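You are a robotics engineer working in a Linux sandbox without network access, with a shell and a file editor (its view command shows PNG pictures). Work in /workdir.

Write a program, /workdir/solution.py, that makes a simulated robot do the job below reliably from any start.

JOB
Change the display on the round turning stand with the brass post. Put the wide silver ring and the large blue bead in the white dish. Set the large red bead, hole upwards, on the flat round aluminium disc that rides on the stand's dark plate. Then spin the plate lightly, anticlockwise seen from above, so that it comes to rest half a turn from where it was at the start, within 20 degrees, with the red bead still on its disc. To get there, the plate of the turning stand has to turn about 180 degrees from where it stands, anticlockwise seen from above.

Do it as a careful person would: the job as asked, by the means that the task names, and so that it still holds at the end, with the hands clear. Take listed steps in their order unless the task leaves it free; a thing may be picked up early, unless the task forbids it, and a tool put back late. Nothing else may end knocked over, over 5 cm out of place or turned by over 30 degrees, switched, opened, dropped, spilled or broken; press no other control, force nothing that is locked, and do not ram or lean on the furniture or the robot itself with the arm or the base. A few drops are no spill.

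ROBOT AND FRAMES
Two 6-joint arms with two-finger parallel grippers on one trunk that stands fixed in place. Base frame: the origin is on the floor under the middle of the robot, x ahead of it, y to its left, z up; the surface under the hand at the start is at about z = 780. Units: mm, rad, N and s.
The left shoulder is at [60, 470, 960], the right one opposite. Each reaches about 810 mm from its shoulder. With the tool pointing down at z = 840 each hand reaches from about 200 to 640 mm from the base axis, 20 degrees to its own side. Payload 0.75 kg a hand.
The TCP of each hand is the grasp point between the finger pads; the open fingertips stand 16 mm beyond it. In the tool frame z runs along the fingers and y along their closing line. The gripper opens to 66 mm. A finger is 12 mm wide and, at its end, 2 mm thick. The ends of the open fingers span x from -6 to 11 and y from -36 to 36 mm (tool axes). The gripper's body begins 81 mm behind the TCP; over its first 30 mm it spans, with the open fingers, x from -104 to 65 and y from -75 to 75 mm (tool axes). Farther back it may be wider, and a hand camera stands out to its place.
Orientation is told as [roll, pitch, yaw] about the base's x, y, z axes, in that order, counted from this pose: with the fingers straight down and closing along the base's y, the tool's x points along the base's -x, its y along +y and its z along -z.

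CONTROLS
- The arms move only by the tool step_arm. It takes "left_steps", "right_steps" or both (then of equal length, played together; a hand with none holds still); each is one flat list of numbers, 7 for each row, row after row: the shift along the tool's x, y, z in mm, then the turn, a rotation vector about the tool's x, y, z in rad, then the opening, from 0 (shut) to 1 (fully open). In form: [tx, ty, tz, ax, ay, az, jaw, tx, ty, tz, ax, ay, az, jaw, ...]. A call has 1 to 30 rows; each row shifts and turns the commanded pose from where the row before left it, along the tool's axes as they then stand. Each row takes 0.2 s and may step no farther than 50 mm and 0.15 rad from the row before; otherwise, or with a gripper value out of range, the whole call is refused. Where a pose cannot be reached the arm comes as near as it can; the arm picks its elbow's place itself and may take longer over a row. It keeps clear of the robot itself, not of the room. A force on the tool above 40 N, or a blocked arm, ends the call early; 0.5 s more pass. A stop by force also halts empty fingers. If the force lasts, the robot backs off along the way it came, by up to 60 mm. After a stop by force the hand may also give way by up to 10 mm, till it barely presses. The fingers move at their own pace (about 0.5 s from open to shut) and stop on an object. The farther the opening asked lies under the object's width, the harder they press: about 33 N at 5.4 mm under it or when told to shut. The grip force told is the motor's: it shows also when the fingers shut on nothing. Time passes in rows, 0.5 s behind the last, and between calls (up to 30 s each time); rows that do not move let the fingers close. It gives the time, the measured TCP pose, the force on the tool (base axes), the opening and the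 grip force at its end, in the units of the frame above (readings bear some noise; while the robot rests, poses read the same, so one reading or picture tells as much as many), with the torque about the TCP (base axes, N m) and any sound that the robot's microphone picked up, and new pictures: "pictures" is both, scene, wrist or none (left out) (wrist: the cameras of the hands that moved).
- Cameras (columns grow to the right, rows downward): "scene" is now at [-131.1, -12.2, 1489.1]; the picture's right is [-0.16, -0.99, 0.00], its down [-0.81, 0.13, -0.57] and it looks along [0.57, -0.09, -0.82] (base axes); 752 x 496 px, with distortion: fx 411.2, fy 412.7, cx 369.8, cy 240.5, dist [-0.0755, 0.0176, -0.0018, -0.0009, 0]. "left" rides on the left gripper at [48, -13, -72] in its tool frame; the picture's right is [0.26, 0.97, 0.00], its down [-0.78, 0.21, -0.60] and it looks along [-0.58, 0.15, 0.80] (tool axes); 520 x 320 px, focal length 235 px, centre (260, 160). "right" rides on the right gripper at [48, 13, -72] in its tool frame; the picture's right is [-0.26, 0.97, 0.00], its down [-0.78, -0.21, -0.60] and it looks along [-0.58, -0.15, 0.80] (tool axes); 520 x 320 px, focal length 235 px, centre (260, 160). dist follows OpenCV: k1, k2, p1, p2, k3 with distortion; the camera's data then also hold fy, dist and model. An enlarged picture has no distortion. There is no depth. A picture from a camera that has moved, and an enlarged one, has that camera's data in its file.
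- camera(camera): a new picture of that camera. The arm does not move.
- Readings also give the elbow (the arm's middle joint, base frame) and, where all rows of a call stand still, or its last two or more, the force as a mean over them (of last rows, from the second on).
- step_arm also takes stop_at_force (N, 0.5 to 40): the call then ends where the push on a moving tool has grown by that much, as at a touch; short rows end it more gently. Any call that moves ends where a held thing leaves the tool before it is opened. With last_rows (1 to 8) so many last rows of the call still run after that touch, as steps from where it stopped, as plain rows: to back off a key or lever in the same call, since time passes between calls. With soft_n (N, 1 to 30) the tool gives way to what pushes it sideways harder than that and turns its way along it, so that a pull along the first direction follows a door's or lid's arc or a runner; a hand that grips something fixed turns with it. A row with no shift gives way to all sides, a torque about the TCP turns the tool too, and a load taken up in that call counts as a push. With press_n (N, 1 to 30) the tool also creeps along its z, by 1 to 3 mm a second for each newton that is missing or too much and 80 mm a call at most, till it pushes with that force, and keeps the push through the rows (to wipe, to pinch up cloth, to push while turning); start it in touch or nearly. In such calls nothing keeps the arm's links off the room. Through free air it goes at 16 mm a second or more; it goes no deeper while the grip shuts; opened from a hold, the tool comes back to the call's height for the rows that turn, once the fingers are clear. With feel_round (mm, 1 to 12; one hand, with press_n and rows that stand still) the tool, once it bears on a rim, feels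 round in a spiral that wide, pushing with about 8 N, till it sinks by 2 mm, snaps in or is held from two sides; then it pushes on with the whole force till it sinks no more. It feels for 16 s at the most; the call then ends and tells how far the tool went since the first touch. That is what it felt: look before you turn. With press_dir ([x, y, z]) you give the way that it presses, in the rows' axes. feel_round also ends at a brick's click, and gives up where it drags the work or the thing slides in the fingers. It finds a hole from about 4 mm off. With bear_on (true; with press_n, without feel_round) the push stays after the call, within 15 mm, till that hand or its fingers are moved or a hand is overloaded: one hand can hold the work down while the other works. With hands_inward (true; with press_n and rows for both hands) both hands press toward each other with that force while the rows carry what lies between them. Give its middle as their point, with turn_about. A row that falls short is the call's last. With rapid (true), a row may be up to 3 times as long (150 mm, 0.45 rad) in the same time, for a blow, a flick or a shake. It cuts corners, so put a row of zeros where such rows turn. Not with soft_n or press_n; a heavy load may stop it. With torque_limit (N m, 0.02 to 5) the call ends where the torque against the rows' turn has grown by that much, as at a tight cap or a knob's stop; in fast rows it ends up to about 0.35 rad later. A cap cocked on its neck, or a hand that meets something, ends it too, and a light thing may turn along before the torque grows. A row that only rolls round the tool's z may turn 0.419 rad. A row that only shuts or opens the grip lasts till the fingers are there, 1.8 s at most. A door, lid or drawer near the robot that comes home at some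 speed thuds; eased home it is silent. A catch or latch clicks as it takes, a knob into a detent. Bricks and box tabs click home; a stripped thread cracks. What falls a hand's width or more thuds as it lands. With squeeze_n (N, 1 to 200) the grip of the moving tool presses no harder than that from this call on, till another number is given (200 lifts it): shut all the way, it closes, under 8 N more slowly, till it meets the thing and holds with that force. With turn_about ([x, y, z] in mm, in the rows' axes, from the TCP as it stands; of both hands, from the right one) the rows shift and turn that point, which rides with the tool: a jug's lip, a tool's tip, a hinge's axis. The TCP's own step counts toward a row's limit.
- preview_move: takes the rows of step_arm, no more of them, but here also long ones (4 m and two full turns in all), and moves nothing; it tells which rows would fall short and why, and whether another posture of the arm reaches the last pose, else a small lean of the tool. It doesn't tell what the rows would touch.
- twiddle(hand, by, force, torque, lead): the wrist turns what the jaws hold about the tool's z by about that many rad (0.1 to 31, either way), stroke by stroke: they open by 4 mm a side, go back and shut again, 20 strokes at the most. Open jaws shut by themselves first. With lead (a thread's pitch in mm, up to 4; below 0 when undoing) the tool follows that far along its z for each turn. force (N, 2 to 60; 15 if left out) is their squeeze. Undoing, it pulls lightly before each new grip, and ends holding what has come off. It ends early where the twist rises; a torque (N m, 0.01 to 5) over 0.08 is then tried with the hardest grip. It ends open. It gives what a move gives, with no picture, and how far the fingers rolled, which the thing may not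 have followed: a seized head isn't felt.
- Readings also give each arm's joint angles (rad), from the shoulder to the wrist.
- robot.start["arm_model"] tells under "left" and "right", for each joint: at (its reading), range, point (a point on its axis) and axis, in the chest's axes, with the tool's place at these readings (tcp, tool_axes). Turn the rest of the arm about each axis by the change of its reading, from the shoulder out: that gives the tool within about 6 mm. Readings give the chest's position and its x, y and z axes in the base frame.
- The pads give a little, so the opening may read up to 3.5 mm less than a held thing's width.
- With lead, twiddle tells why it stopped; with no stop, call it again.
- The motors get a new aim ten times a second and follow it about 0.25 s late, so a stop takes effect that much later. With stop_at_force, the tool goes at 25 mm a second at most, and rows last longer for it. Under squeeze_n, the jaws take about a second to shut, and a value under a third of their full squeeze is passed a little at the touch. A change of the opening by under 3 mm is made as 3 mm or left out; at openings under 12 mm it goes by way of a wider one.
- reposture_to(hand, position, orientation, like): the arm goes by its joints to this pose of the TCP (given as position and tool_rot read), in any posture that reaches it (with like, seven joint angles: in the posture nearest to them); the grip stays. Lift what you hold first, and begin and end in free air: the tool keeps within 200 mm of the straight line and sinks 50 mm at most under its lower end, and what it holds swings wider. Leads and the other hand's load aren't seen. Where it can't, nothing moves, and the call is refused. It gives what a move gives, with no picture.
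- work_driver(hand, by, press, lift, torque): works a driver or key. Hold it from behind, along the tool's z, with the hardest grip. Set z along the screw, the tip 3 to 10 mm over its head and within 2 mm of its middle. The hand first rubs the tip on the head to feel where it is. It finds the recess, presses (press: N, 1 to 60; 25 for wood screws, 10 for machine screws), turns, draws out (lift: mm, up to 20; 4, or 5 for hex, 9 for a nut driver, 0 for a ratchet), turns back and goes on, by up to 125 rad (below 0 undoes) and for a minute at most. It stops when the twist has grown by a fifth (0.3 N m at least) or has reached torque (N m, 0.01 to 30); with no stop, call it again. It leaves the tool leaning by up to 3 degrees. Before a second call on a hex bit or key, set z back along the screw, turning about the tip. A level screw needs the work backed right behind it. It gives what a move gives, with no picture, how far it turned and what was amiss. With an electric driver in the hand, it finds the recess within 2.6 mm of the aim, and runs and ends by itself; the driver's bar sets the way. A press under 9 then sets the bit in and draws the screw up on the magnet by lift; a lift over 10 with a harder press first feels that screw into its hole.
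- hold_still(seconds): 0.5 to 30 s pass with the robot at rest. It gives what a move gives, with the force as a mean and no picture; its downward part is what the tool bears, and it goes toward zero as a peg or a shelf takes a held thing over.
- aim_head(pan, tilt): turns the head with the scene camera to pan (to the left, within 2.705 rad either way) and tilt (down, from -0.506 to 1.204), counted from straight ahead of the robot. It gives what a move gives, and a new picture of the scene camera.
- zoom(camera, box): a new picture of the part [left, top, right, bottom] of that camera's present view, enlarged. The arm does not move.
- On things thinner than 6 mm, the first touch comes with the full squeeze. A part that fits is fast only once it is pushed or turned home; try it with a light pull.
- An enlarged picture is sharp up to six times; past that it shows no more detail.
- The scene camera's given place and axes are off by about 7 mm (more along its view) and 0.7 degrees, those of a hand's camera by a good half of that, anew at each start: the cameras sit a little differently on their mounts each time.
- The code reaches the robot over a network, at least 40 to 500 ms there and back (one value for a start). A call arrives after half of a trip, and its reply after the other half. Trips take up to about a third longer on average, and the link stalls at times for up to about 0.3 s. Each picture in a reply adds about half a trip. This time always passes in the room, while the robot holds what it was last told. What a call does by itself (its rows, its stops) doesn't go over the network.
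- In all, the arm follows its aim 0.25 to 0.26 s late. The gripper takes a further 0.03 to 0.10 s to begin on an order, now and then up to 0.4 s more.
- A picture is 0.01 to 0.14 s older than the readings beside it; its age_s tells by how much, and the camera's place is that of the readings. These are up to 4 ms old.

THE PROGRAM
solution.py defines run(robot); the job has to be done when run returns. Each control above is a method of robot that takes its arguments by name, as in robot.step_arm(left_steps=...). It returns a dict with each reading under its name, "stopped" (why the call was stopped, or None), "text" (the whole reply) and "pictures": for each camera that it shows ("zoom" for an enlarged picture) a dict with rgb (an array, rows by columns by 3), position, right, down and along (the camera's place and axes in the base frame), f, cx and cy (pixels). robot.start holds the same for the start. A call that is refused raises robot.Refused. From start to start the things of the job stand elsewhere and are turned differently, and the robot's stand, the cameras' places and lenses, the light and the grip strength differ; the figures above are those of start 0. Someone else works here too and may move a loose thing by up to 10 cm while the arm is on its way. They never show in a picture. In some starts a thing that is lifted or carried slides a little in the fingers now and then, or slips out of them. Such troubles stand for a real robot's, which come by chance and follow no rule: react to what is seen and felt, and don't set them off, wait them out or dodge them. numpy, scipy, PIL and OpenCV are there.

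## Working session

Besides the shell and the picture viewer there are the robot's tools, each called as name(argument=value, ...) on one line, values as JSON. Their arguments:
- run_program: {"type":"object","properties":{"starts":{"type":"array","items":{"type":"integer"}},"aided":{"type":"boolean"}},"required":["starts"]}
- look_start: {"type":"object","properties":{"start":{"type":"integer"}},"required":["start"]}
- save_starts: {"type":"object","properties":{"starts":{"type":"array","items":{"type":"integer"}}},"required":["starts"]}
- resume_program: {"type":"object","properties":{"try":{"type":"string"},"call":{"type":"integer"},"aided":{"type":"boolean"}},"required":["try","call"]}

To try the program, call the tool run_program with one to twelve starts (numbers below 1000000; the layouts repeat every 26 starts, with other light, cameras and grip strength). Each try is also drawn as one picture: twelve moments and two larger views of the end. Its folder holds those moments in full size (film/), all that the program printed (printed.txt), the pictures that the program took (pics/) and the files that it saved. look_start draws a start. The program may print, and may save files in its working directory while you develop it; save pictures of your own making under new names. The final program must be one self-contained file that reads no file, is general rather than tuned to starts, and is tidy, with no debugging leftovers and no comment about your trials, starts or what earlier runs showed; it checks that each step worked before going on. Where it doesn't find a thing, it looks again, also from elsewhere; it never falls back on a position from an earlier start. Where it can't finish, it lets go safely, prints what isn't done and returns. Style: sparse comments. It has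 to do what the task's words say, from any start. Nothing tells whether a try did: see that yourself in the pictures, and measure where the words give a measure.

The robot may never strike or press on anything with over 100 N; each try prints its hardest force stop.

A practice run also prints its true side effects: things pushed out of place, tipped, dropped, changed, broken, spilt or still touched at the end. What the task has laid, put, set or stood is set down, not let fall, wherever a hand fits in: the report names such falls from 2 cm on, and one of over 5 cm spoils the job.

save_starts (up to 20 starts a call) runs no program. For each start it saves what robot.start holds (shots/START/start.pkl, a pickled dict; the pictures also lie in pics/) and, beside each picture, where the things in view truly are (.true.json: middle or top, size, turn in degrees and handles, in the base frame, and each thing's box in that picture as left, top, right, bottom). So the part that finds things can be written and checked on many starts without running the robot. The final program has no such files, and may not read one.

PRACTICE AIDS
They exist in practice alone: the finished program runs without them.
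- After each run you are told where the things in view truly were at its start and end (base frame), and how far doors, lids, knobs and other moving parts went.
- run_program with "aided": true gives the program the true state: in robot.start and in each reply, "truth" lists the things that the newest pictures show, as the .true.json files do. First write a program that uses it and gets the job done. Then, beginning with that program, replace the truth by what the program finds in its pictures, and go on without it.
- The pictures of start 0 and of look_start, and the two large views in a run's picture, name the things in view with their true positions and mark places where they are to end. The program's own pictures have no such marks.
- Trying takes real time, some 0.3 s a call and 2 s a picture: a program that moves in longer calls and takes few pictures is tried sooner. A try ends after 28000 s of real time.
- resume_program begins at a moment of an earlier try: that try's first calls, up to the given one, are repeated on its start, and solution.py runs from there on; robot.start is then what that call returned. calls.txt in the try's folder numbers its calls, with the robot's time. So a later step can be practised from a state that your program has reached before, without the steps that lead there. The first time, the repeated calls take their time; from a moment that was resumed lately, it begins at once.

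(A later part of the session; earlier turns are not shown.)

View /workdir/runs/040_start251/film.png

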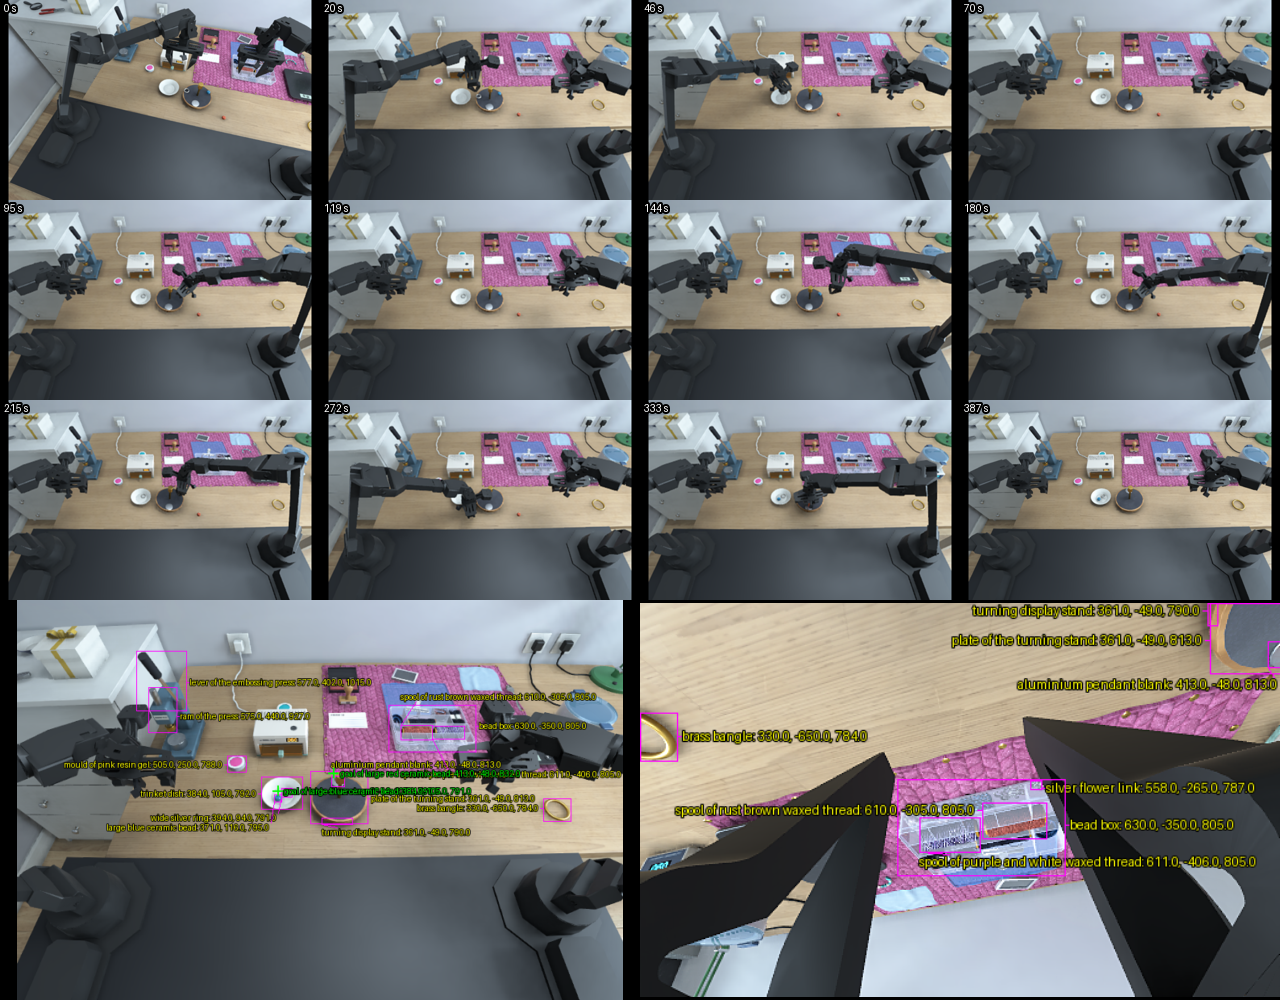

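```bash
cd /workdir && for d in runs/038_* runs/039_* runs/040_*; do echo "== $d $(md5sum < $d/solution.py | cut -c1-8)"; tail -n 6 $d/printed.txt; done
```

```text
== runs/038_start232 28525e2b
Done; the plate turned 174 degrees.
== runs/038_start233 28525e2b
Done; the plate turned 181 degrees.
== runs/038_start235 28525e2b
Done; the plate turned 190 degrees.
== runs/038_start236 28525e2b
Done; the plate turned 178 degrees.
== runs/038_start237 28525e2b
Done; the plate turned 177 degrees.
== runs/038_start238 28525e2b
Done; the plate turned 170 degrees.
== runs/038_start239 28525e2b
Done; the plate turned 186 degrees.
== runs/038_start240 28525e2b
Done; the plate turned 176 degrees.
== runs/038_start273 28525e2b
Done; the plate turned 174 degrees.
== runs/039_start241 28525e2b
Done; the plate turned 184 degrees.
== runs/039_start242 28525e2b
Done; the plate turned 178 degrees.
== runs/039_start243 28525e2b
Done; the plate turned 181 degrees.
== runs/039_start244 28525e2b
Done; the plate turned 174 degrees.
== runs/039_start246 28525e2b
Done; the plate turned 186 degrees.
== runs/039_start248 28525e2b
Done; the plate turned 177 degrees.
== runs/039_start249 28525e2b
Done; the plate turned 172 degrees.
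== runs/039_start260 28525e2b
Done; the plate turned 172 degrees.
== runs/039_start271 28525e2b
Done; the plate turned 186 degrees.
== runs/040_start250 28525e2b
Done; the plate turned 180 degrees.
== runs/040_start251 28525e2b
Looking again, because no free way is within reach
Looking again, because no free way is within reach
Done; the plate turned 186 degrees.
== runs/040_start252 28525e2b
Done; the plate turned 186 degrees.
== runs/040_start253 28525e2b
Done; the plate turned 183 degrees.
== runs/040_start254 28525e2b
Done; the plate turned 175 degrees.
== runs/040_start255 28525e2b
Done; the plate turned 193 degrees.
== runs/040_start256 28525e2b
Done; the plate turned 182 degrees.
== runs/040_start257 28525e2b
Done; the plate turned 183 degrees.
```

```bash
cd /workdir && sed -n 420,800p solution.py
```

```text
    def forget(self):
        self.errors, self.sightings = np.zeros(12), 0
        self.doubt = np.diag(np.r_[0.02, 0.03, 0.04, 0.05, 0.05, 0.04, 11, 11, 5, 1, 1, 1] ** 2)

    def read(self, reply):
        tool = Rotation.from_euler("xyz", reply[self.name + "_tool_rot"]).as_matrix() @ DOWNWARD
        coarse = np.array(reply[self.name + "_joint angles"])[JOINTS]
        slopes = self.chain.forward(coarse)
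        miss = np.r_[reply[self.name + "_position"] - slopes[0], 200 * rotvec(tool @ slopes[1].T)]
        self.joints = coarse + np.linalg.solve(slopes[2].T @ slopes[2] + 400 * np.eye(6), slopes[2].T @ miss)
        self.opening = reply[self.name + "_opening"]

    def frame(self, errors=None):
        errors = self.errors if errors is None else errors
        tcp, tool, _ = self.chain.forward(self.joints + errors[:6])
        return tcp + errors[6:9] + tool @ (TIP + errors[9:]), tool

    def pose(self):
        tip, tool = self.frame()
        side, pitch, roll = Rotation.from_matrix(tool @ np.diag([1.0, -1.0, -1.0])).as_euler("ZYX")
        guess = np.pi + self.sign * (self.joints[5] - self.joints[0])
        return np.r_[tip, pitch, roll, guess + wrap(side - guess)]

    def joints_for(self, pose, seed=None, margin=0.0):
        """The joint readings that bring the fingertips to this pose, clear of limits and singular postures."""
        if seed is None:
            waist = -self.sign * bearing(pose[:3] - self.shoulder)
            seed = np.array([waist, 0.5, 1.3, 0.0, 1.3, waist + self.sign * (pose[5] - np.pi)])
        tool = attitude(pose)
        tcp = pose[:3] - self.errors[6:9] - tool @ (TIP + self.errors[9:])
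        joints = self.chain.inverse(tcp, tool, seed + self.errors[:6])
        if joints is None:
            return None
        joints = joints - self.errors[:6]
        room = np.minimum(joints - self.chain.limits[:, 0], self.chain.limits[:, 1] - joints)
        return joints if min(room.min(), joints[2] - 0.3, joints[4] - 0.03) > margin else None

    def follows(self, poses, margin):
        joints = None
        for pose in poses:
            joints = self.joints_for(pose, joints, margin)
            if joints is None:
                return False
        return True

    def home_side(self, point):
        return bearing(self.shoulder - point) % (2 * np.pi)

    def stretch(self, pose):
        return norm(backed(pose, WRIST_BACK)[:3] - self.errors[6:9] - self.shoulder)

    def steps(self, rows):
        return {self.name + "_steps": [float(v) for row in rows for v in row]}

    def step(self, rows, **options):
        reply = self.robot.step_arm(**self.steps(rows), **options)
        self.read(reply)
        if reply["stopped"]:
            self.command = self.joints
            raise Setback("a move was stopped: %s" % reply["stopped"])
        return reply

    def row(self, start, end):
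        (start, tool, _), (end, goal, _) = self.chain.forward(start), self.chain.forward(end)
        return np.r_[tool.T @ (end - start), rotvec(tool.T @ goal), self.jaw / 66]

    def play(self, commands):
        """Go through these joint commands, unless the robot foresees that it would fall short."""
        aims = []
        for start, end in zip([self.command] + commands, commands):
            row = self.row(start, end)
            aims += list(np.linspace(start, end, int(max(norm(row[:3]) / 46, norm(row[3:6]) / 0.14)) + 2)[1:])
        for begin in range(0, len(aims), 30):
            part = aims[begin:begin + 30]
            rows = [self.row(start, end) for start, end in zip([self.command] + part, part)]
            if "fall short" in self.robot.preview_move(**self.steps(rows))["text"]:
                raise Setback("the arm would fall short")
            self.command = part[-1]
            self.step(rows)

    def move(self, *poses, step=20.0, free=True):
        """Follow straight lines through the poses, leading each joint by its friction."""
        path, goals = [self.pose()], [self.joints]
        for pose in poses:
            path += between(path[-1], pose, step)
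        for pose in path[1:]:
            goals.append(self.joints_for(pose, goals[-1]))
            if goals[-1] is None:
                raise Setback("a pose is out of reach")
        last, ways, commands = self.joints, np.zeros(6), []
        for goal in goals[1:]:
            going = np.abs(goal - last) > 0.0012
            ways, last = np.where(going, np.sign(goal - last), ways), np.where(going, goal, last)
            commands.append(last - self.sag + ways * self.slack)
        self.play(commands + commands[-1:] * 2 + [last - self.sag])
        if norm(self.pose()[:3] - path[-1][:3]) > 25:
            self.command = self.joints - self.sag
            raise Setback("the arm did not follow")
        miss = np.clip(self.joints - last, -0.01, 0.01) * np.abs(ways) * free
        self.sag = self.sag + miss * [0.2, 0.45, 0.25, 0.15, 0.15, 0.15]
        self.slack = self.slack - miss * ways * [0.05, 0.35, 0.1, 0.02, 0.02, 0.02]
        travel = np.abs(np.diff(goals, axis=0)).sum()
        self.doubt = self.doubt + np.diag(np.r_[[0.0007] * 6, [0.2] * 3, 0, 0, 0] ** 2) * (0.1 + min(travel, 3))

    def settle(self, pose, within=1.2):
        for _ in range(4):
            self.move(pose, step=10.0)
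            if norm(self.pose()[:3] - pose[:3]) < within:
                break

    def lower(self, pose):
        """Go down until something bears the hand; returns how far above the pose that is."""
        for depth in (4, 7, 10, 14):
            self.move(lifted(pose, -depth), step=6.0, free=False)
            height = self.pose()[2] - pose[2]
            if height + depth > 3.2:
                return height
        raise Setback("nothing bears the hand")

    def roll(self, turns):
        """Quick turns of the wrist, each (angle anticlockwise from above, opening), bearing down a little."""
        rows = np.array([[0, 0, 0, 0, 0, -angle, width / 66] for angle, width in turns])
        rows[[0, -1], 2] = 3.5, -3.5
        self.step(rows, rapid=True)
        self.jaw = turns[-1][1]
        self.command = self.command + np.r_[np.zeros(5), self.sign * sum(angle for angle, _ in turns)]

    def correct_height(self, change):
        slopes = np.array([self.frame(self.errors + 1e-4 * e)[0][2] - self.frame()[0][2] for e in np.eye(12)]) / 1e-4
        gain = self.doubt @ slopes / (slopes @ self.doubt @ slopes + 0.5)
        self.errors, self.doubt = self.errors + gain * change, self.doubt - np.outer(gain, slopes @ self.doubt)

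    def wait(self, rows, **options):
        return self.step([np.r_[np.zeros(6), self.jaw / 66]] * rows, **options)

    def set_jaw(self, width, **options):
        self.jaw = width
        return self.wait(2, **options)

    def snap(self):
        return self.wait(1, pictures="wrist")["pictures"][self.name]

    def holds(self, name):
        return HELD[name][0] < self.opening < HELD[name][1]

    def view(self, picture, errors=None):
        tip, tool = self.frame(errors)
        return View(picture, tip + tool @ self.lens, tool @ self.lens_axes)

    def hides(self, view, points):
        """Which of these points the fingers hide from the hand's camera."""
        rays = (points - view.position) @ view.axes @ self.lens_axes.T
        depths = np.array([0.0, -4, -10, -18, -30, -45, -60]) - self.lens[2]
        passing = self.lens + rays[:, None] * np.minimum(depths / np.maximum(rays[:, 2:], 1e-3), 1)[..., None]
        hidden = hand_distance(passing, self.opening, self.lens)[1].min(axis=1) < 1.2
        if self.held:
            hidden |= norm(np.cross(unit(rays), [0, 0, -3] - self.lens)) < RADIUS[self.held] + 3
        return hidden

    def find_lens(self):
        """Place the camera on the hand by the outline of the fingertips."""
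        self.set_jaw(46.0)
        picture = self.robot.zoom(camera=self.name, box=[150, 50, 370, 185])["pictures"]["zoom"]
        view, outlines, origin = View(picture, self.lens, self.lens_axes), finger_outline(self.opening), np.zeros(3)
        fits = []
        for farther in (-12, -6, 0, 6, 12):
            start = np.r_[farther * unit(self.lens), 0, 0, 0]
            trial = view.moved(start, origin)
            start[:3] -= view.axes[:, :2] @ best_shift(trial, outlines, 72, 3, blur=4) / trial.scale(origin)
            fits.append(fit(lambda x: (view.moved(x, origin), outlines), [4] * 3 + [0.005] * 3, 12, start=start))
        change, _, counts = max(fits, key=lambda result: result[2][:, 0].sum())
        self.lens_known = counts[:, 0].sum() > max(0.75 * counts[:, 1].sum(), 50) and counts[:, 0].min() > 2
        if self.lens_known:
            found = view.moved(change, origin)
            self.lens, self.lens_axes = found.position, found.axes
        return self.lens_known


# ---------------------------------------------------------------- the bench and the things on it

class Bench:
    """Where the things are: the middles of the small ones, of the plate's top and of the dish's rim."""

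    def __init__(self):
        self.places, self.leads, self.doubted, self.hole = {}, {}, [], UP

    def near(self, points, name, reach):
        return apart(points, self.places[name]) < reach if name in self.places else np.zeros(points.shape[:-1], bool)

    def resting(self, name, points):
        """The middle of this thing if it lay over these points."""
        if name not in HALF:
            height = np.full(points.shape[:-1], PLATE_Z if name == "stand" else DISH_RIM_Z)
        else:
            height = np.where(self.near(points, "stand", RADIUS["stand"] - 2), PLATE_Z, TABLE_Z)
            height = np.where(self.near(points, "dish", RADIUS["dish"] - 5), DISH_FLOOR_Z, height)
            height = height + HALF[name] + 2 * HALF["disc"] * (self.near(points, "disc", 17) & (name != "disc"))
        return np.concatenate([points[..., :2], height[..., None]], -1)

    def outline(self, view, name, place):
        if name == "stand":
            return stand_outline(view, place)
        if name == "dish":
            return [circle(place, RADIUS[name], PALE, 96)]
        if name == "ring":
            return [circle(place + 0.8 * UP, RADIUS[name] - HALF[name], GREY, 48, width=2 * HALF[name])]
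        if name == "disc":
            return [circle(place + HALF[name] * UP, RADIUS[name], GREY, 48)]
        return bead_outline(view, place, PATTERNS[name][0])

    def covered(self, view, points):
        """Which of these points the stand or a bead hides."""
        hidden, rays = np.zeros(len(points), bool), points - view.position
        for name, place in self.places.items():
            if name == "stand":
                share = (PLATE_Z - view.position[2]) / np.minimum(rays[:, 2:], -1e-6)
                over_plate = apart(view.position + share * rays, place) < RADIUS[name]
                hidden |= behind_post(view.position, points, place) | (over_plate & (points[:, 2] < PLATE_Z - 4))
            elif name in ("blue", "red"):
                toward = place - view.position
                hidden |= ((norm(np.cross(unit(rays), toward)) < RADIUS[name] + 1) & (norm(rays) > norm(toward))
                           & (norm(points - place) > RADIUS[name] + 4))
        return hidden

    def guesses(self, view, name, middle, half):
        """The few places on the level of `middle` where the picture looks most like this thing."""
        (colour, *radii), step = PATTERNS[name], 1.0 if name in HALF else 2.5
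        points, colours, seen = view.plan(middle, np.add(half, max(radii)), step)
        seen &= ~self.covered(view, points.reshape(-1, 3)).reshape(seen.shape)
        level, score, count = np.where(seen, colours @ colour, np.nan), 0, 4
        for way in heading(np.radians(np.arange(0, 360, 15))):
            inner, *outer = (np.roll(level, np.rint(-r * way[:2] / step).astype(int), (0, 1)) for r in radii)
            likeness = np.tanh((inner - outer) / 40).mean(axis=0)
            score, count = score + np.nan_to_num(likeness), count + np.isfinite(likeness)
        places = self.resting(name, points)
        valid = np.all(np.abs(points - middle)[..., :2] <= half, -1) & (np.abs(places[..., 2] - middle[2]) < 4)
        for other in ("disc", "red", "blue") if name == "ring" else ():
            valid &= ~self.near(points, other, 16)
        score = score / count * valid
        for _ in range(3):
            best = np.unravel_index(np.argmax(score), score.shape)
            if score[best] > 0.37:
                yield places[best]
            score[apart(points, points[best]) < RADIUS[name]] = 0

    def confirm(self, eye, name, guess):
        """Note a lead if a close-up shows the thing's outline near the guess; True if that settles its place."""
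        view = eye.close(guess, RADIUS[name] + 5)

        def model(x):
            seen_by = View(view.picture, view.position + x[2] * (guess - view.position), view.axes)
            return seen_by, self.outline(seen_by, name, guess + at(x, 0))

        x, _, counts = fit(model, [4, 4, 0.012], 10, eye.hidden)
        place, (agree, visible) = guess + at(x, 0), counts.sum(axis=0)
        support = min(agree, SURE - 1) if eye.camera == "scene" and name in self.doubted else agree
        if agree < max(0.5 * visible, 20) or support <= self.leads.get(name, [0])[0]:
            return False
        if name in TINTS and not has_tint(view, name, place):
            return False
        if name == "red":
            hole = hole_direction(view, place)
            if hole is None and visible < 46:
                return False
            # A hole that does not show lies across the view.
            self.hole = unit(np.cross(UP, view.position - guess)) if hole is None else hole
        self.leads[name] = support, self.resting(name, place)
        if support >= SURE or name not in OPEN:
            self.places[name] = self.leads[name][1]
        return name in self.places

    def find(self, eye, name):
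        """Seek a thing on the plate, in the dish and on the table."""
        for base, ground in (("stand", PLATE_Z), ("dish", DISH_FLOOR_Z)):
            if name in HALF and base in self.places and eye.wide.holds(eye.wide.project(self.places[base])):
                middle, half = at(self.places[base], ground + HALF[name]), RADIUS[base]
                if any(self.confirm(eye, name, g) for g in self.guesses(eye.close(middle, half), name, middle, half)):
                    return True
        near, far = 160.0, self.places["stand"][0] + CLUTTER_BEHIND if "stand" in self.places else 650.0
        middle = np.array([(near + far) / 2, 0.0, 0.0])
        middle = at(middle, TABLE_Z + HALF[name]) if name in HALF else self.resting(name, middle)
        return any(self.confirm(eye, name, g) for g in self.guesses(eye.wide, name, middle, ((far - near) / 2, 420)))

    def find_missing(self, eye):
        for name in self.missing():
            self.find(eye, name)

    def missing(self):
        return [name for name in PATTERNS if name not in self.places]

    def lying(self, name):
        return name == "red" and abs(self.hole[2]) < np.cos(0.5)

    def in_place(self, name):
        base, reach = ("disc", 10) if name == "red" else ("dish", 42)
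        return name in self.places and self.near(self.places[name], base, reach) and not self.lying(name)

    def obstacles(self, without, ground=TABLE_Z):
        """Points to keep away from, and by how much; those that don't rise above `ground` are left out."""
        stand = self.places["stand"]
        parts = [(line(stand, at(stand, KNOB_LOW), None, 11)[0], POST_R + 4)]
        parts += [(circle(at(stand, z), KNOB_R, None, 12)[0], 4) for z in (KNOB_LOW, KNOB_TOP - 12, KNOB_TOP)]
        parts += [(circle(stand - depth * UP, r, None, 64)[0], 0) for depth, r in ((0, 76), (0, 55), (12, 76))]
        parts += [(line(np.array([x, -400, z]), np.array([x, 400, z]), None, 50)[0], 4)
                  for x, z in zip(stand[0] + CLUTTER_BEHIND + np.array([0, 22, 22]), (815, 845, CLUTTER_Z))]
        for name, place in self.places.items():
            if name == "dish":
                parts += [(circle(place - depth * UP, r, None, 48)[0], 2) for depth, r in ((0, 54), (9, 45))]
            elif name in ("ring", "disc") and name != without:
                parts.append((circle(place, RADIUS[name] - HALF[name], None, 28)[0], HALF[name] + 0.5))
            elif name in HALF and name != without:
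                parts.append((place[None], RADIUS[name] + 1))
        points, margins = np.concatenate([p for p, _ in parts]), np.concatenate([np.full(len(p), r) for p, r in parts])
        rising = points[:, 2] + margins > ground + 1
        return points[rising], margins[rising]

    def gap(self, point, *without):
        """How far this point lies from the edge of the nearest thing."""
        return min([apart(point, p) - RADIUS[n] for n, p in self.places.items() if n not in without] + [100.0])


# ---------------------------------------------------------------- planning

Transfer = collections.namedtuple("Transfer", "merit hand name take base spot leave")


def grip_pose(name, middle, pitch, side):
    """The pose that takes a thing between the fingertips, their lower corners just over its ground."""
    above = HALF[name] - GAP[name] - TIP_HALF * abs(np.sin(pitch))
    aside = above * np.tan(pitch) + (8 - HALF[name]) * np.sin(pitch)
    return np.r_[middle - above * UP - aside * heading(side), pitch, 0, side]


def room(hand, poses, opening, obstacles, held=None):
    """The least room that the hand, and what it holds, have in these poses."""
    points, margins = obstacles
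    poses = np.array(poses)
    close = apart(points[:, None], poses[:, :3]).min(axis=1) < 170
    if not close.any():
        return 100.0
    local = np.array([(points[close] - pose[:3]) @ attitude(pose) for pose in poses])
    distance = hand_distance(local, opening, hand.lens)[0]
    if held:
        offset = points[close] - (poses[:, None, :3] + (HALF[held] - GAP[held]) * UP)
        excess = np.stack([norm(offset[..., :2]) - RADIUS[held], np.abs(offset[..., 2]) - HALF[held]], -1)
        distance = np.minimum(distance, norm(np.maximum(excess, 0)))
    return float((distance - np.broadcast_to(margins, close.shape)[close]).min())


def grips(bench, hand, name, middle, pitches, sides=None):
    """For each pitch, the best (merit, pose) that takes or leaves the thing at this place."""
    home, obstacles, best = hand.home_side(middle), bench.obstacles(name, middle[2] - HALF[name]), {}
    body = np.array([[BODY_X - x, middle[1] + y, BODY_Z] for x in (0, 30, 60) for y in range(-90, 91, 10)]), 0
    turns = np.radians(np.arange(-150, 151, 15)) if sides is None else wrap(np.array(sides) - home)
    for pitch, turn in itertools.product(pitches, turns):
        pose = grip_pose(name, middle, pitch, home + turn)
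        way = [pose, at_height(pose, CARRY_Z), backed(pose, 30), backed(pose, APPROACH)]
        stretch = max(hand.stretch(p) for p in way)
        if stretch > REACH or abs(turn) > 2.7:
            continue
        space = room(hand, way, OPEN[name], obstacles)
        merit = min(space, 7) - 0.4 * abs(turn) - 0.04 * max(stretch - 540, 0) - STEEP[name] * (pitch - 0.1) ** 2
        merit -= 0.2 * max(25 - room(hand, [lifted(pose, -8)], OPEN[name], body), 0)
        for failed in hand.failed_grips:
            merit -= 3 if apart(pose, failed) < 12 and abs(wrap(pose[5] - failed[5])) < 0.4 else 0.3
        if space <= 0 or merit <= best.get(pitch, (-np.inf,))[0]:
            continue
        blind = any(behind_post(p[:3] + attitude(p) @ hand.lens, middle[None], bench.places["stand"], 2.5)[0]
                    for p in way)
        if not blind and hand.follows([pose, way[-1]], 0.12):
            best[pitch] = merit, pose
    return best


def route(bench, hand, start, goal, opening, held):
    """Poses that lead round the post from start to goal, or None."""
    first, last = (raised(pose, CARRY_Z if held else EMPTY_Z) for pose in (start, goal))
    mean, obstacles, detours = (first + last) / 2, bench.obstacles(held), [[]]
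    for angle, reach, like in itertools.product(np.arange(12) * np.pi / 6, (80, 105, 130), (first, mean, last)):
        detours.append([np.r_[at(bench.places["stand"] + reach * heading(angle), mean[2]), like[3:]]])
```

```bash
cd /workdir && sed -n 800,1154p solution.py
```

```text
        detours.append([np.r_[at(bench.places["stand"] + reach * heading(angle), mean[2]), like[3:]]])
    if not held:
        detours += [[raised(mean, OVER_Z)], [raised(first, OVER_Z), raised(last, OVER_Z)]]
    wanted = min(room(hand, [first, last], opening, obstacles, held) + 1, 14)
    best, best_merit = None, -np.inf
    for way in sorted(([first] + detour + [last] for detour in detours), key=length):
        if wanted - 0.01 * length(way) < best_merit + 0.3:
            break
        poses = [p for a, b in zip(way, way[1:]) for p in between(a, b, 12.0)]
        if max(hand.stretch(p) for p in poses) < REACH + 12:
            space = min(room(hand, poses, opening, obstacles, held), wanted)
            merit = space - 0.01 * length(way)
            if space > min(wanted - 3, 2) and merit > best_merit and hand.follows(poses, 0.06):
                best, best_merit = way + [goal], merit
    return best


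def length(way):
    return norm(np.diff(way, axis=0)[:, :3]).sum()


def transfers(bench, hand, name):
    """The ways in which this hand can bring a thing to its goal, or to a relay spot on the table."""
    place, stand = bench.places[name], bench.places["stand"]
    pitches, sides = PITCHES, None
    if bench.lying(name):
        goals = [("stand", place)]
        pitches, sides = (-0.45,) + PITCHES, bearing(bench.hole) + np.array([0, np.pi])
    elif name == "red":
        goals = [("disc", bench.places["disc"])]
    else:
        goals = [("dish", bench.places["dish"] + (27.5 - RADIUS[name]) * heading(a))
                 for a in np.radians(np.arange(0, 360, 45))]
    relays = [stand + 118 * heading(a) for a in np.radians(np.arange(105, 256, 25))]
    relays = [("stand", spot) for spot in relays if spot[0] > 255 and bench.gap(spot) > 28]
    takes = grips(bench, hand, name, place, pitches, sides)
    for index, (base, spot) in enumerate(goals + relays if takes else []):
        spot = bench.resting(name, spot)
        crowding = max(RADIUS[name] + 8 - bench.gap(spot, name, "stand", "dish", "disc"), 0)
        leaves = grips(bench, hand, name, spot, pitches)
        for (one, take), (other, leave) in itertools.product(takes.values(), leaves.values()):
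            merit = min(one, other) + 0.1 * (one + other) - crowding
            if index >= len(goals):
                merit -= 4 + 0.02 * apart(spot, goals[0][1]) + 10 * (place[2] < PLATE_Z)
            if bench.lying(name):
                upright = abs((attitude(leave) @ attitude(take).T @ bench.hole)[2])
                yield Transfer(merit - 20 * np.arccos(min(upright, 1)), hand, name, take, base, spot, leave)
            elif take[3] == leave[3]:
                yield Transfer(merit, hand, name, take, base, spot, leave)


def plan(bench, hands, names):
    options = [option for hand in hands for name in names for option in transfers(bench, hand, name)]
    for option in sorted(options, key=lambda option: -option.merit)[:40]:
        if route(bench, option.hand, option.take, option.leave, OPEN[option.name], option.name):
            return option
    return None


# ---------------------------------------------------------------- the job

class Job:
    def __init__(self, robot):
        self.robot, self.bench = robot, Bench()
        self.places = self.bench.places
        self.hands = [Hand(robot, name) for name in ("left", "right")]
        self.head_poses = collections.deque(HEAD_POSES)
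        self.first_grain, self.turned = None, 0.0

    def travel(self, hand, goal):
        way = route(self.bench, hand, hand.pose(), goal, max(hand.opening, hand.jaw), hand.held)
        if way is None:
            raise Setback("no free way is within reach")
        hand.move(*way, step=22.0 if hand.held else 32.0)

    def park(self, hand):
        pose, goal = hand.pose(), np.array([280, 340 * hand.sign, 960, 0.3, 0, np.pi])
        if pose[2] < OVER_Z - 10 and "stand" in self.places:
            self.travel(hand, goal)
        elif norm(pose[:3] - goal[:3]) > 40:
            hand.move(goal, step=35.0)

    def hider(self, hand):
        return lambda view, points: hand.hides(view, points) | self.bench.covered(view, points)

    def look(self, hand, target, leeway=8.0, least=12):
        """Fit the hand's errors and the target's place to a new picture; returns its view if it shows the target."""
        picture, root, bench, hidden = hand.snap(), np.linalg.cholesky(hand.doubt), self.bench, self.hider(hand)
        view = hand.view(picture)

        def shown(name):
            points, pixels = trace(view, bench.outline(view, name, self.places[name]))[:2]
            return np.sum(view.holds(pixels) & ((points - view.position) @ view.axes[:, 2] > 30)) > 12

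        def vagueness(name):
            far = apart(self.places[name], self.places["stand"])
            return 0.3 if name == "stand" else 1.0 + 0.012 * far + 1.5 * (name == target)

        names = [target] + [name for name in self.places if name != target and shown(name)]
        spread = np.r_[np.ones(12), np.repeat([vagueness(name) for name in names], 2)]

        def model(x):
            seen_by = hand.view(picture, hand.errors + root @ x[:12])
            places = [self.places[name] + at(shift, 0) for name, shift in zip(names, x[12:].reshape(-1, 2))]
            return seen_by, [o for name, place in zip(names, places) for o in bench.outline(seen_by, name, place)]

        def pixel(x):
            return model(x)[0].project(self.places[target] + at(x[12:], 0))

        own, x = len(bench.outline(view, target, self.places[target])), np.zeros(len(spread))
        slopes = np.stack([(pixel(0.01 * s) - pixel(x)) / 0.01 for s in np.diag(spread)], 1)
        reach = min(leeway * view.scale(self.places[target]), 100)
        shift = best_shift(view, model(x)[1][:own], reach, max(reach / 16, 1.0), hidden)
        x = spread * (slopes.T @ np.linalg.solve(slopes @ slopes.T + np.eye(2), shift))
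        x, covariance, counts = fit(model, spread, 8, hidden, x)
        agree, visible = counts[:own].sum(axis=0)
        if agree < max(0.5 * visible, least):
            return None
        hand.errors, hand.doubt = hand.errors + root @ x[:12], root @ covariance[:12, :12] @ root.T
        if target != "stand":
            self.places[target] = self.places[target] + at(x[12:], 0)
        return hand.view(picture)

    def confirm(self, hand, target, leeway=8.0):
        if self.look(hand, target, leeway) is None:
            raise Setback(WORDS[target] + " is not seen where it was")

    def scan(self, hand, seeking=False):
        """Look at the stand from several sides, to learn the arm's errors and to find what the head can't see."""
        stand = self.places["stand"]
        home = hand.home_side(stand)
        for turn, height in ((-0.45, OVER_Z), (0.5, OVER_Z - 20), (-0.9, OVER_Z), (0.0, OVER_Z + 45)):
            if hand.sightings >= 2 and not (seeking and self.bench.missing()):
                return
            if not hand.lens_known:
                hand.find_lens()
            side = home + turn * hand.sign
            pose = np.r_[at(stand + 85 * heading(side), height), 0.15, 0, side]
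            while hand.stretch(pose) > REACH - 15:
                pose = pose + np.r_[5 * heading(home), 0.015, 0, 0]
            hand.jaw = 66.0
            hand.move(pose, step=32.0)
            view = self.look(hand, "stand", 15.0 if hand.sightings else 55.0, 45)
            if view is not None:
                hand.sightings += 1
                if seeking:
                    self.bench.find_missing(Eye(self.robot, hand.name, view, self.hider(hand)))
        if hand.sightings < 2:
            raise Setback("the hand's camera does not find the stand")

    def survey(self):
        """Find everything anew, with the head's camera and, where that isn't enough, with those of the hands."""
        pan, tilt = self.head_poses[0]
        view = View(self.robot.aim_head(pan=pan, tilt=tilt)["pictures"]["scene"])
        eye = Eye(self.robot, "scene", view, self.bench.covered)
        self.places.clear()
        self.bench.leads.clear()
        self.bench.find_missing(eye)
        for hand in sorted(self.hands, key=lambda hand: hand.sightings < 2):
            if self.bench.missing() and "stand" in self.places:
                self.scan(hand, seeking=True)
                self.park(hand)
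        self.places.update({name: place for name, (_, place) in self.bench.leads.items()})
        for name in ("stand", "dish", "disc", "red"):
            if name not in self.places:
                self.head_poses.rotate()
                raise Setback(WORDS[name] + " is not in sight")
        self.measure_turn(eye)
        if self.places["disc"][2] < PLATE_Z:
            raise Unfinished("the disc is not on the plate")

    def measure_turn(self, eye):
        grain = felt_grain(eye.close(self.places["stand"], RADIUS["stand"]), self.places["stand"])
        if self.first_grain is None:
            self.first_grain = grain
        angle, likeness = turn_between(self.first_grain, grain)
        if likeness < 0.1:
            self.head_poses.rotate()
            raise Setback("the plate's turn can't be made out")
        self.turned = wrap(angle - 0.7 * TURN) + 0.7 * TURN

    def pick(self, hand, name, pose):
        """Take hold of the thing; returns where it lies."""
        def aim():
            return grip_pose(name, self.places[name], pose[3], pose[5])

        self.scan(hand)
        hand.jaw = OPEN[name]
        self.travel(hand, backed(aim(), APPROACH))
        self.confirm(hand, name, 12.0)
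        hand.move(backed(aim(), 26), step=10.0)
        self.confirm(hand, name)
        hand.settle(lifted(aim(), 7))
        if self.places[name][2] < TABLE_Z + 10:
            height = hand.lower(lifted(aim(), -GAP[name]))
            if height > HALF[name] + 3:
                raise Setback("a finger came down on something")
            hand.correct_height(-height)
            hand.move(lifted(aim(), 6))
        self.confirm(hand, name)
        hand.settle(lifted(aim(), 0 if GAP[name] else 4))
        if not GAP[name]:
            hand.lower(aim())
        hand.set_jaw(0.0, squeeze_n=20)
        if not hand.holds(name):
            raise Setback("the fingers missed " + WORDS[name])
        hand.held = name
        return self.places.pop(name)

    def check_hold(self, hand):
        if not hand.holds(hand.held):
            raise Setback(WORDS[hand.held] + " slipped out")

    def place(self, hand, base, spot, pose):
        """Set the held thing down at `spot`, which moves along with the thing `base`."""
        name, offset = hand.held, spot - self.places[base]

        def aim():
            return grip_pose(name, self.places[base] + offset, pose[3], pose[5])

        hand.move(raised(hand.pose(), CARRY_Z), step=8.0)
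        self.check_hold(hand)
        self.travel(hand, at_height(aim(), CARRY_Z))
        self.check_hold(hand)
        (self.look if base == "stand" else self.confirm)(hand, base, 10.0)
        hand.settle(lifted(aim(), 8))
        self.look(hand, base, 4.0)
        hand.settle(lifted(aim(), 6), 2.0)
        self.check_hold(hand)
        hand.lower(aim())
        hand.move(hand.pose())
        self.places[name] = self.places[base] + offset
        self.let_go(hand)

    def let_go(self, hand):
        hand.held = None
        if hand.jaw == 0:
            hand.set_jaw(hand.opening + 13.5)
        if hand.pose()[2] < OVER_Z - 10:
            hand.move(backed(hand.pose(), 35), step=10.0)

    def transfer(self, option):
        _, hand, name, take, base, spot, leave = option
        try:
            origin = self.pick(hand, name, take)
        except Setback:
            hand.failed_grips.append(take)
            raise
        try:
            self.place(hand, base, spot, leave)
        except Setback:
            hand.wait(6)
            hand.failed_grips.append(leave if hand.holds(name) else take)
            for spot, pose in ((origin, take), (self.bench.resting(name, hand.pose()[:3]), hand.pose())):
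                if hand.held and hand.holds(name):
                    with contextlib.suppress(Setback):
                        self.place(hand, "stand", spot, pose)
            raise
        self.park(hand)

    def spin(self, angle):
        """Twirl the knob and let go while it turns, so that the plate runs out by itself."""
        stand = self.places["stand"]
        hand = min(self.hands, key=lambda hand: apart(hand.shoulder, stand) - 10 * (hand.sightings > 1))
        self.scan(hand)
        way, sweep, home = np.sign(angle), abs(angle) + EARLY_RELEASE, hand.home_side(stand)
        lean = np.clip((apart(hand.shoulder + hand.errors[6:9], stand) - 560) / WRIST_BACK, 0, 0.09)

        def over(height, extra=0.0, side=home - way * sweep / 2):
            pose = np.r_[at(stand, height), (lean + extra) * heading(side - home)[:2], side]
            return pose + np.r_[TIP[0] * attitude(pose)[:, 0], 0, 0, 0]

        hand.jaw = 46.0
        hand.move(over(OVER_Z, 0.15), step=32.0)
        self.confirm(hand, "stand")
        hand.settle(over(KNOB_TOP + 8, 0.03), 2.0)
        self.look(hand, "stand", 4.0)
        hand.settle(over(KNOB_TOP - 12))
        hand.set_jaw(0.0, squeeze_n=10)
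        if abs(hand.opening - 2 * KNOB_R) > 3:
            raise Setback("the fingers missed the knob")
        # A base that doesn't bear on the table would turn along.
        hand.move(lifted(hand.pose(), -4), free=False)
        rolls = [sweep % TWIRL] + [TWIRL] * int(sweep // TWIRL)
        hand.roll([(way * roll, 0.0) for roll in rolls] + [(way * min(0.2, sweep / 4), 46.0), (0.0, 46.0)])
        hand.move(over(OVER_Z, 0.15, hand.pose()[5]), step=10.0)
        self.park(hand)

    def withdraw(self):
        """Open the hands and get them clear, whatever has happened."""
        for hand in self.hands:
            for _ in range(3):
                try:
                    self.let_go(hand)
                    self.park(hand)
                    break
                except Setback as setback:
                    print("While drawing back:", setback)
            hand.forget()

    def advance(self):
        """Look, then take the next step; False when none is left."""
        bench = self.bench
        self.survey()
        for names in (("ring", "blue"), ("red",)):
            waiting = [name for name in names if name in self.places and not bench.in_place(name)]
            if not waiting:
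                continue
            option = plan(bench, self.hands, waiting)
            if option:
                bench.doubted = [] if option.name in bench.doubted else [option.name]
                self.transfer(option)
                bench.doubted = []
            elif not bench.doubted:
                bench.doubted = waiting
                raise Setback("no grip is free for " + WORDS[waiting[0]])
            elif self.turned < TURN / 3 and (waiting[0] == "red" or self.places[waiting[0]][2] > PLATE_Z):
                print("Turning the plate a little, to bring", WORDS[waiting[0]], "within reach")
                self.spin(TURN / 4)
            else:
                raise Unfinished("no hand can move " + WORDS[waiting[0]])
            return True
        if abs(TURN - self.turned) > TURN_TOLERANCE:
            self.spin(TURN - self.turned)
            return True
        return False

    def work(self):
        self.withdraw()
        for _ in range(20):
            try:
                if not self.advance():
                    return
            except Setback as setback:
                print("Looking again, because", setback)
                self.withdraw()
        raise Unfinished("too many steps went wrong")

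    def undone(self):
        goals = {"ring": "in the dish", "blue": "in the dish", "red": "upright on the disc"}
        left = ["%s is not seen %s" % (WORDS[name], goals[name]) for name in goals if not self.bench.in_place(name)]
        if abs(TURN - self.turned) > TURN_TOLERANCE:
            left.append("the plate was last seen turned by %.0f degrees" % np.degrees(self.turned))
        return left


def run(robot):
    job = Job(robot)
    try:
        job.work()
    except (Unfinished, robot.Refused) as reason:
        print("Stopped, because", reason)
        job.withdraw()
    left = job.undone()
    print("Not done: " + "; ".join(left) if left else "Done; the plate turned %.0f degrees." % np.degrees(job.turned))
```

```bash
cd /workdir && for d in runs/*_start125 runs/*_start219 runs/*_start247; do echo "== $d"; tail -n 14 $d/printed.txt | cut -c1-220; done; ls *.md *.txt 2>/dev/null
```

```text
== runs/020_start125
SEEN stand [355.5 -57.6 812. ] dish [374.7 154.8 804. ] disc [316.7 -66.8 813.5] red [ 320.8 -267.1  787. ] blue [355.4 -82.3 819. ] ring [364.8 163.3 791. ] hole 5 turned -2.9 None missing [] call 240 t 0
* plan blue left -0.5 [355.3 -84.4 817.5] p 0.75 88 dish [389.6 140.7 793.5] p 0.75 149
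 look 56 l stand OK [140 140] rest [113 114] tip [-8.  -7.5  7.1] tgt [-0.   0.1] call 242
 look 57 l stand OK [134 134] rest [182 202] tip [-0.  -2.1 -0.5] tgt [-0.   0.1] call 244
 look 58 l blue FAILED [ 6 13] rest [165 184] tip [ 0.1 -0.1  0.2] tgt [-0.7 -0.6] call 246
Looking again, because the blue bead is not where it was
SEEN stand [355.5 -57.6 812. ] dish [374.7 154.8 804. ] disc [316.7 -66.8 813.5] red [ 320.7 -267.1  787. ] blue [355.5 -82.3 819. ] ring [364.8 163.2 791. ] hole 5 turned -2.9 None missing [] call 252 t 0
* plan blue left -0.5 [355.4 -84.4 817.5] p 0.75 88 dish [389.6 140.7 793.5] p 0.75 149
 look 59 l stand OK [138 139] rest [113 114] tip [-8.2 -7.3  6.6] tgt [-0.   0.1] call 254
 look 60 l stand OK [134 134] rest [181 203] tip [ 0.2 -2.2 -0.3] tgt [-0.   0.1] call 256
 look 61 l blue FAILED [ 6 13] rest [161 180] tip [ 0.  -0.6  1. ] tgt [-0.8 -0.3] call 258
Looking again, because the blue bead is not where it was
Stopped, because too many steps went wrong
Not done: the blue bead is not seen in the dish; the red bead is not seen upright on the disc; the plate was last seen turned by -3 degrees
== runs/028_start219
Stopped, because no hand can move the silver ring
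Not done: the silver ring is not seen in the dish; the red bead is not seen upright on the disc; the plate was last seen turned by 0 degrees
== runs/029_start219
Looking again, because dropped on purpose
Looking again, because dropped on purpose
Looking again, because dropped on purpose
Done; the plate turned 184 degrees.
== runs/030_start219
Looking again, because dropped on purpose
Looking again, because dropped on purpose
Looking again, because dropped on purpose
Done; the plate turned 183 degrees.
== runs/031_start247
Done; the plate turned 175 degrees.
== runs/032_start247
before pos [355.7, 7.5, 900.3] rot [0.035, -0.019, -0.581] F [12.2, 20.6, 2.5] open 45.9 0.1 | base {'centre': [360.0, 0.0, 790.0], 'yaw': -90.0, 'tilt': 0, 'foot_top_z': [780.0, 800.0]} plate [360.0, 0.0, 813.0] 1.2 Non
shut pos [354.7, 6.3, 902.9] rot [0.026, -0.018, -0.581] F [-15.1, -24.2, -11.4] open 23.8 9.6 | base {'centre': [359.0, -2.0, 792.0], 'yaw': -90.0, 'tilt': 0, 'foot_top_z': [781.0, 802.0]} plate [359.0, -1.0, 815.0] 1.3
0 pos [355.4, 7.1, 902.3] rot [0.021, -0.03, -0.15] F [6.6, 10.4, 1.8] open 23.8 9.8 | base {'centre': [360.0, -1.0, 790.0], 'yaw': -71.0, 'tilt': 0, 'foot_top_z': [780.0, 801.0]} plate [360.0, -1.0, 814.0] 7.0 None
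1 pos [355.1, 6.6, 902.0] rot [0.003, -0.035, 0.302] F [-13.8, -21.5, -11.1] open 23.8 10.0 | base {'centre': [360.0, -1.0, 790.0], 'yaw': -70.0, 'tilt': 0, 'foot_top_z': [780.0, 800.0]} plate [360.0, -1.0, 813.0] 31.7 N
2 pos [355.2, 7.0, 902.2] rot [-0.012, -0.035, 0.757] F [-4.8, -7.5, -5.0] open 23.8 9.3 | base {'centre': [360.0, -1.0, 790.0], 'yaw': -66.0, 'tilt': 0, 'foot_top_z': [780.0, 800.0]} plate [360.0, -1.0, 813.0] 54.2 None
3 pos [355.0, 7.2, 902.3] rot [-0.028, -0.026, 1.21] F [7.6, 11.8, -0.3] open 23.8 10.3 | base {'centre': [360.0, -1.0, 790.0], 'yaw': -66.0, 'tilt': 0, 'foot_top_z': [780.0, 800.0]} plate [360.0, -1.0, 813.0] 80.0 None
4 pos [355.0, 7.2, 902.3] rot [-0.035, -0.013, 1.655] F [11.9, 18.8, 3.1] open 23.8 9.9 | base {'centre': [360.0, -1.0, 790.0], 'yaw': -66.0, 'tilt': 0, 'foot_top_z': [780.0, 800.0]} plate [360.0, -1.0, 813.0] 105.5 None
5 pos [355.0, 7.3, 902.1] rot [-0.037, 0.004, 2.098] F [5.6, 10.7, 1.2] open 23.8 10.2 | base {'centre': [360.0, -1.0, 790.0], 'yaw': -66.0, 'tilt': 0, 'foot_top_z': [780.0, 800.0]} plate [360.0, -1.0, 813.0] 131.0 None
6 pos [354.8, 7.1, 902.2] rot [-0.029, 0.019, 2.55] F [-5.7, -10.8, -7.0] open 23.8 9.9 | base {'centre': [360.0, -1.0, 790.0], 'yaw': -66.0, 'tilt': 0, 'foot_top_z': [780.0, 800.0]} plate [360.0, -1.0, 813.0] 157.0 None
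open pos [354.8, 7.1, 902.3] rot [-0.03, 0.019, 2.559] F [2.5, 5.2, -1.5] open 45.6 0.1 | base {'centre': [360.0, -1.0, 790.0], 'yaw': -66.0, 'tilt': 0, 'foot_top_z': [780.0, 800.0]} plate [360.0, -1.0, 813.0] 157.4 None
== runs/033_start247
start 208.8 [355.7, 7.5, 900.6] [1.023, 0.798, 0.0, 0.86, -0.019, 1.45, 1.606] F [13.5, 21.8, 2.1] 45.9 | [360.0, 0.0, 790.0] -90.0 [780.0, 800.0] 1.2
still 209.6 [355.7, 7.5, 900.3] [1.023, 0.798, 0.0, 0.862, -0.019, 1.449, 1.606] F [12.2, 20.6, 2.5] 45.9 | [360.0, 0.0, 790.0] -90.0 [780.0, 800.0] 1.2
still 210.4 [355.7, 7.5, 900.3] [1.023, 0.798, 0.0, 0.862, -0.019, 1.447, 1.606] F [11.9, 19.9, 2.8] 45.9 | [360.0, 0.0, 790.0] -90.0 [780.0, 800.0] 1.2
still 211.2 [355.6, 7.4, 900.3] [1.023, 0.798, 0.0, 0.862, -0.019, 1.447, 1.606] F [10.8, 18.2, 2.9] 45.9 | [360.0, 0.0, 790.0] -90.0 [780.0, 800.0] 1.2
still 212.0 [355.6, 7.4, 900.4] [1.023, 0.798, 0.0, 0.864, -0.019, 1.447, 1.606] F [1.8, 3.7, -1.8] 45.9 | [360.0, 0.0, 790.0] -90.0 [780.0, 800.0] 1.2
still 212.8 [355.6, 7.4, 900.6] [1.023, 0.796, 0.0, 0.864, -0.019, 1.447, 1.606] F [2.3, 3.3, -2.2] 45.9 | [360.0, 0.0, 790.0] -90.0 [780.0, 800.0] 1.2
still 213.6 [355.7, 7.4, 900.7] [1.023, 0.796, 0.0, 0.864, -0.019, 1.447, 1.606] F [2.2, 3.5, -1.4] 45.9 | [360.0, 0.0, 790.0] -90.0 [780.0, 800.0] 1.2
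shut 216.2 [355.1, 7.7, 903.6] [1.025, 0.794, 0.0, 0.859, -0.017, 1.456, 1.606] F [2.9, 5.5, -0.4] 23.8 | [360.0, 0.0, 790.0] -90.0 [780.0, 800.0] 1.3
down 217.0 [355.1, 7.7, 903.6] [1.025, 0.794, 0.0, 0.859, -0.017, 1.456, 1.606] F [10.0, 17.6, 6.2] 23.8 | [360.0, 0.0, 790.0] -90.0 [780.0, 800.0] 1.3
down 217.9 [355.2, 7.8, 903.6] [1.023, 0.794, 0.0, 0.859, -0.017, 1.454, 1.606] F [12.6, 21.1, 8.2] 23.8 | [360.0, 0.0, 790.0] -90.0 [780.0, 800.0] 1.3
down 218.7 [355.2, 7.8, 903.5] [1.023, 0.792, 0.0, 0.86, -0.017, 1.452, 1.606] F [12.1, 21.1, 8.9] 23.8 | [360.0, 0.0, 790.0] -90.0 [780.0, 800.0] 1.3
down 219.7 [355.2, 7.8, 903.3] [1.023, 0.791, 0.0, 0.866, -0.017, 1.447, 1.606] F [2.6, 8.5, 5.2] 23.8 | [360.0, 0.0, 790.0] -90.0 [780.0, 800.0] 1.3
down 220.5 [355.2, 7.8, 903.3] [1.023, 0.791, 0.0, 0.866, -0.017, 1.447, 1.606] F [6.3, 9.9, 7.2] 23.8 | [360.0, 0.0, 790.0] -90.0 [780.0, 800.0] 1.3
down 221.4 [355.2, 7.9, 903.3] [1.023, 0.791, 0.0, 0.867, -0.017, 1.447, 1.606] F [8.8, 13.7, 9.8] 23.8 | [360.0, 0.0, 790.0] -90.0 [780.0, 800.0] 1.3
== runs/034_start247
right_contact_force: [13.1, 21.0, 1.3]
right_mean force: [4.85, 7.79, -1.5]
right_moment: [-0.19, 0.08, 0.02]
right_opening: 0.0
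right_finger_force: 21.3
right_joint angles: [1.025, 0.791, 0.0, 0.792, -0.019, 1.531, 1.606]
right_elbow: [191.9, -252.0, 1129.1]
right joints allow a turn about the tool's z of: [1.396, -4.538]
chest position: [-0.2, -0.1, 959.9]
chest axes: [[1.0, 0.0, 0.0], [0.0, 1.0, 0.0], [0.0, 0.0, 1.0]]
head pan, tilt: [0.002, 0.949]
46 222.2 [354.2, 6.1, 926.8] [0.023, -0.023, -0.581] [1.025, 0.789, 0.0, 0.789, -0.023, 1.539, 1.606] F [9.2, 13.0, 1.2] 45.9
shut 223.4 [353.8, 7.0, 926.8] [0.028, -0.018, -0.581] [1.025, 0.789, 0.0, 0.791, -0.017, 1.536, 1.606] F [10.2, 17.2, 1.5] 0.0
46 224.6 [354.7, 6.6, 927.2] [0.028, -0.021, -0.581] [1.025, 0.789, 0.0, 0.791, -0.023, 1.536, 1.606] F [10.4, 18.7, 2.6] 46.2
== runs/035_start247
Traceback (most recent call last):
  File "solution.py", line 1175, in run
    print(*OUT,'base moved',np.subtract(now[0],last[0]),'yaw',now[1]-last[1],'plate %.0f'%((now[3]-last[3])%360)); OUT.clear(); last=now
                            ~~~~~~~~~~~^^^^^^^^^^^^^^^^
TypeError: unsupported operand type(s) for -: 'NoneType' and 'NoneType'
== runs/036_start247
shut [0.1 0.  0.1] r foot [780.0, 800.0]->[780.0, 800.0] d [ 0.3  0.2 -2.8] roll dz 0.0 base [nan nan] yaw nan plate 181
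shut [ 1.  -0.3  0.8] r foot [780.0, 800.0]->[780.0, 800.0] d [ 0.5  0.4 -3.3] roll dz 0.1 base [0. 0.] yaw 0.0 plate 179
shut [-0.9 -1.7 -1.4] r foot [780.0, 800.0]->[780.0, 800.0] d [-0.  -0.  -0.8] roll dz -1.1 base [-1. -1.] yaw 0.0 plate 180
shut [-0.2  0.2  0.6] r foot [780.0, 800.0]->[780.0, 800.0] d [ 0.2  0.1 -2.7] roll dz 1.9 base [ 1. -5.] yaw 4.0 plate 175
shut [-0.8 -0.8 -0.9] r foot [780.0, 800.0]->[780.0, 800.0] d [ 0.5  0.2 -1.1] roll dz -1.6 base [ 0. -1.] yaw 0.0 plate 176
shut [ 1.   0.1 -0.4] r foot [780.0, 800.0]->[780.0, 800.0] d [-0.1  0.  -0.8] roll dz -0.6 base [1. 0.] yaw 1.0 plate 178
== runs/037_start247
shut [ 0.7 -0.3  0.7] r foot [780.0, 800.0]->[780.0, 800.0] d [ 0.3  0.2 -1. ] roll dz -4.5 base [nan nan] yaw nan plate 170
shut [-0.4  0.6  1.5] r foot [780.0, 800.0]->[780.0, 800.0] d [ 0.6  0.3 -1.2] roll dz -2.0 base [0. 1.] yaw 0.0 plate 183
shut [0.1 0.2 0.4] r foot [780.0, 800.0]->[780.0, 800.0] d [ 0.4  0.3 -1.1] roll dz -2.6 base [1. 0.] yaw 0.0 plate 169
shut [-0.1 -0.2 -0.6] r foot [780.0, 800.0]->[780.0, 800.0] d [-0.3 -0.6 -4.1] roll dz 0.1 base [-1. -1.] yaw 0.0 plate 178
shut [ 0.2  0.3 -0. ] r foot [780.0, 800.0]->[780.0, 800.0] d [ 0.4  0.2 -2.1] roll dz -1.0 base [0. 0.] yaw 0.0 plate 173
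shut [-0.8  0.8  0.3] r foot [780.0, 800.0]->[780.0, 800.0] d [ 0.2  0.2 -2.8] roll dz -1.1 base [0. 0.] yaw 0.0 plate 179
shut [ 0.1  0.  -0. ] r foot [780.0, 800.0]->[780.0, 800.0] d [ 0.3  0.3 -1.4] roll dz -1.0 base [0. 0.] yaw 1.0 plate 179
shut [0.  0.1 0.3] r foot [780.0, 800.0]->[780.0, 800.0] d [-0.5  0.1 -5.8] roll dz 1.0 base [ 0. -1.] yaw 0.0 plate 186
```

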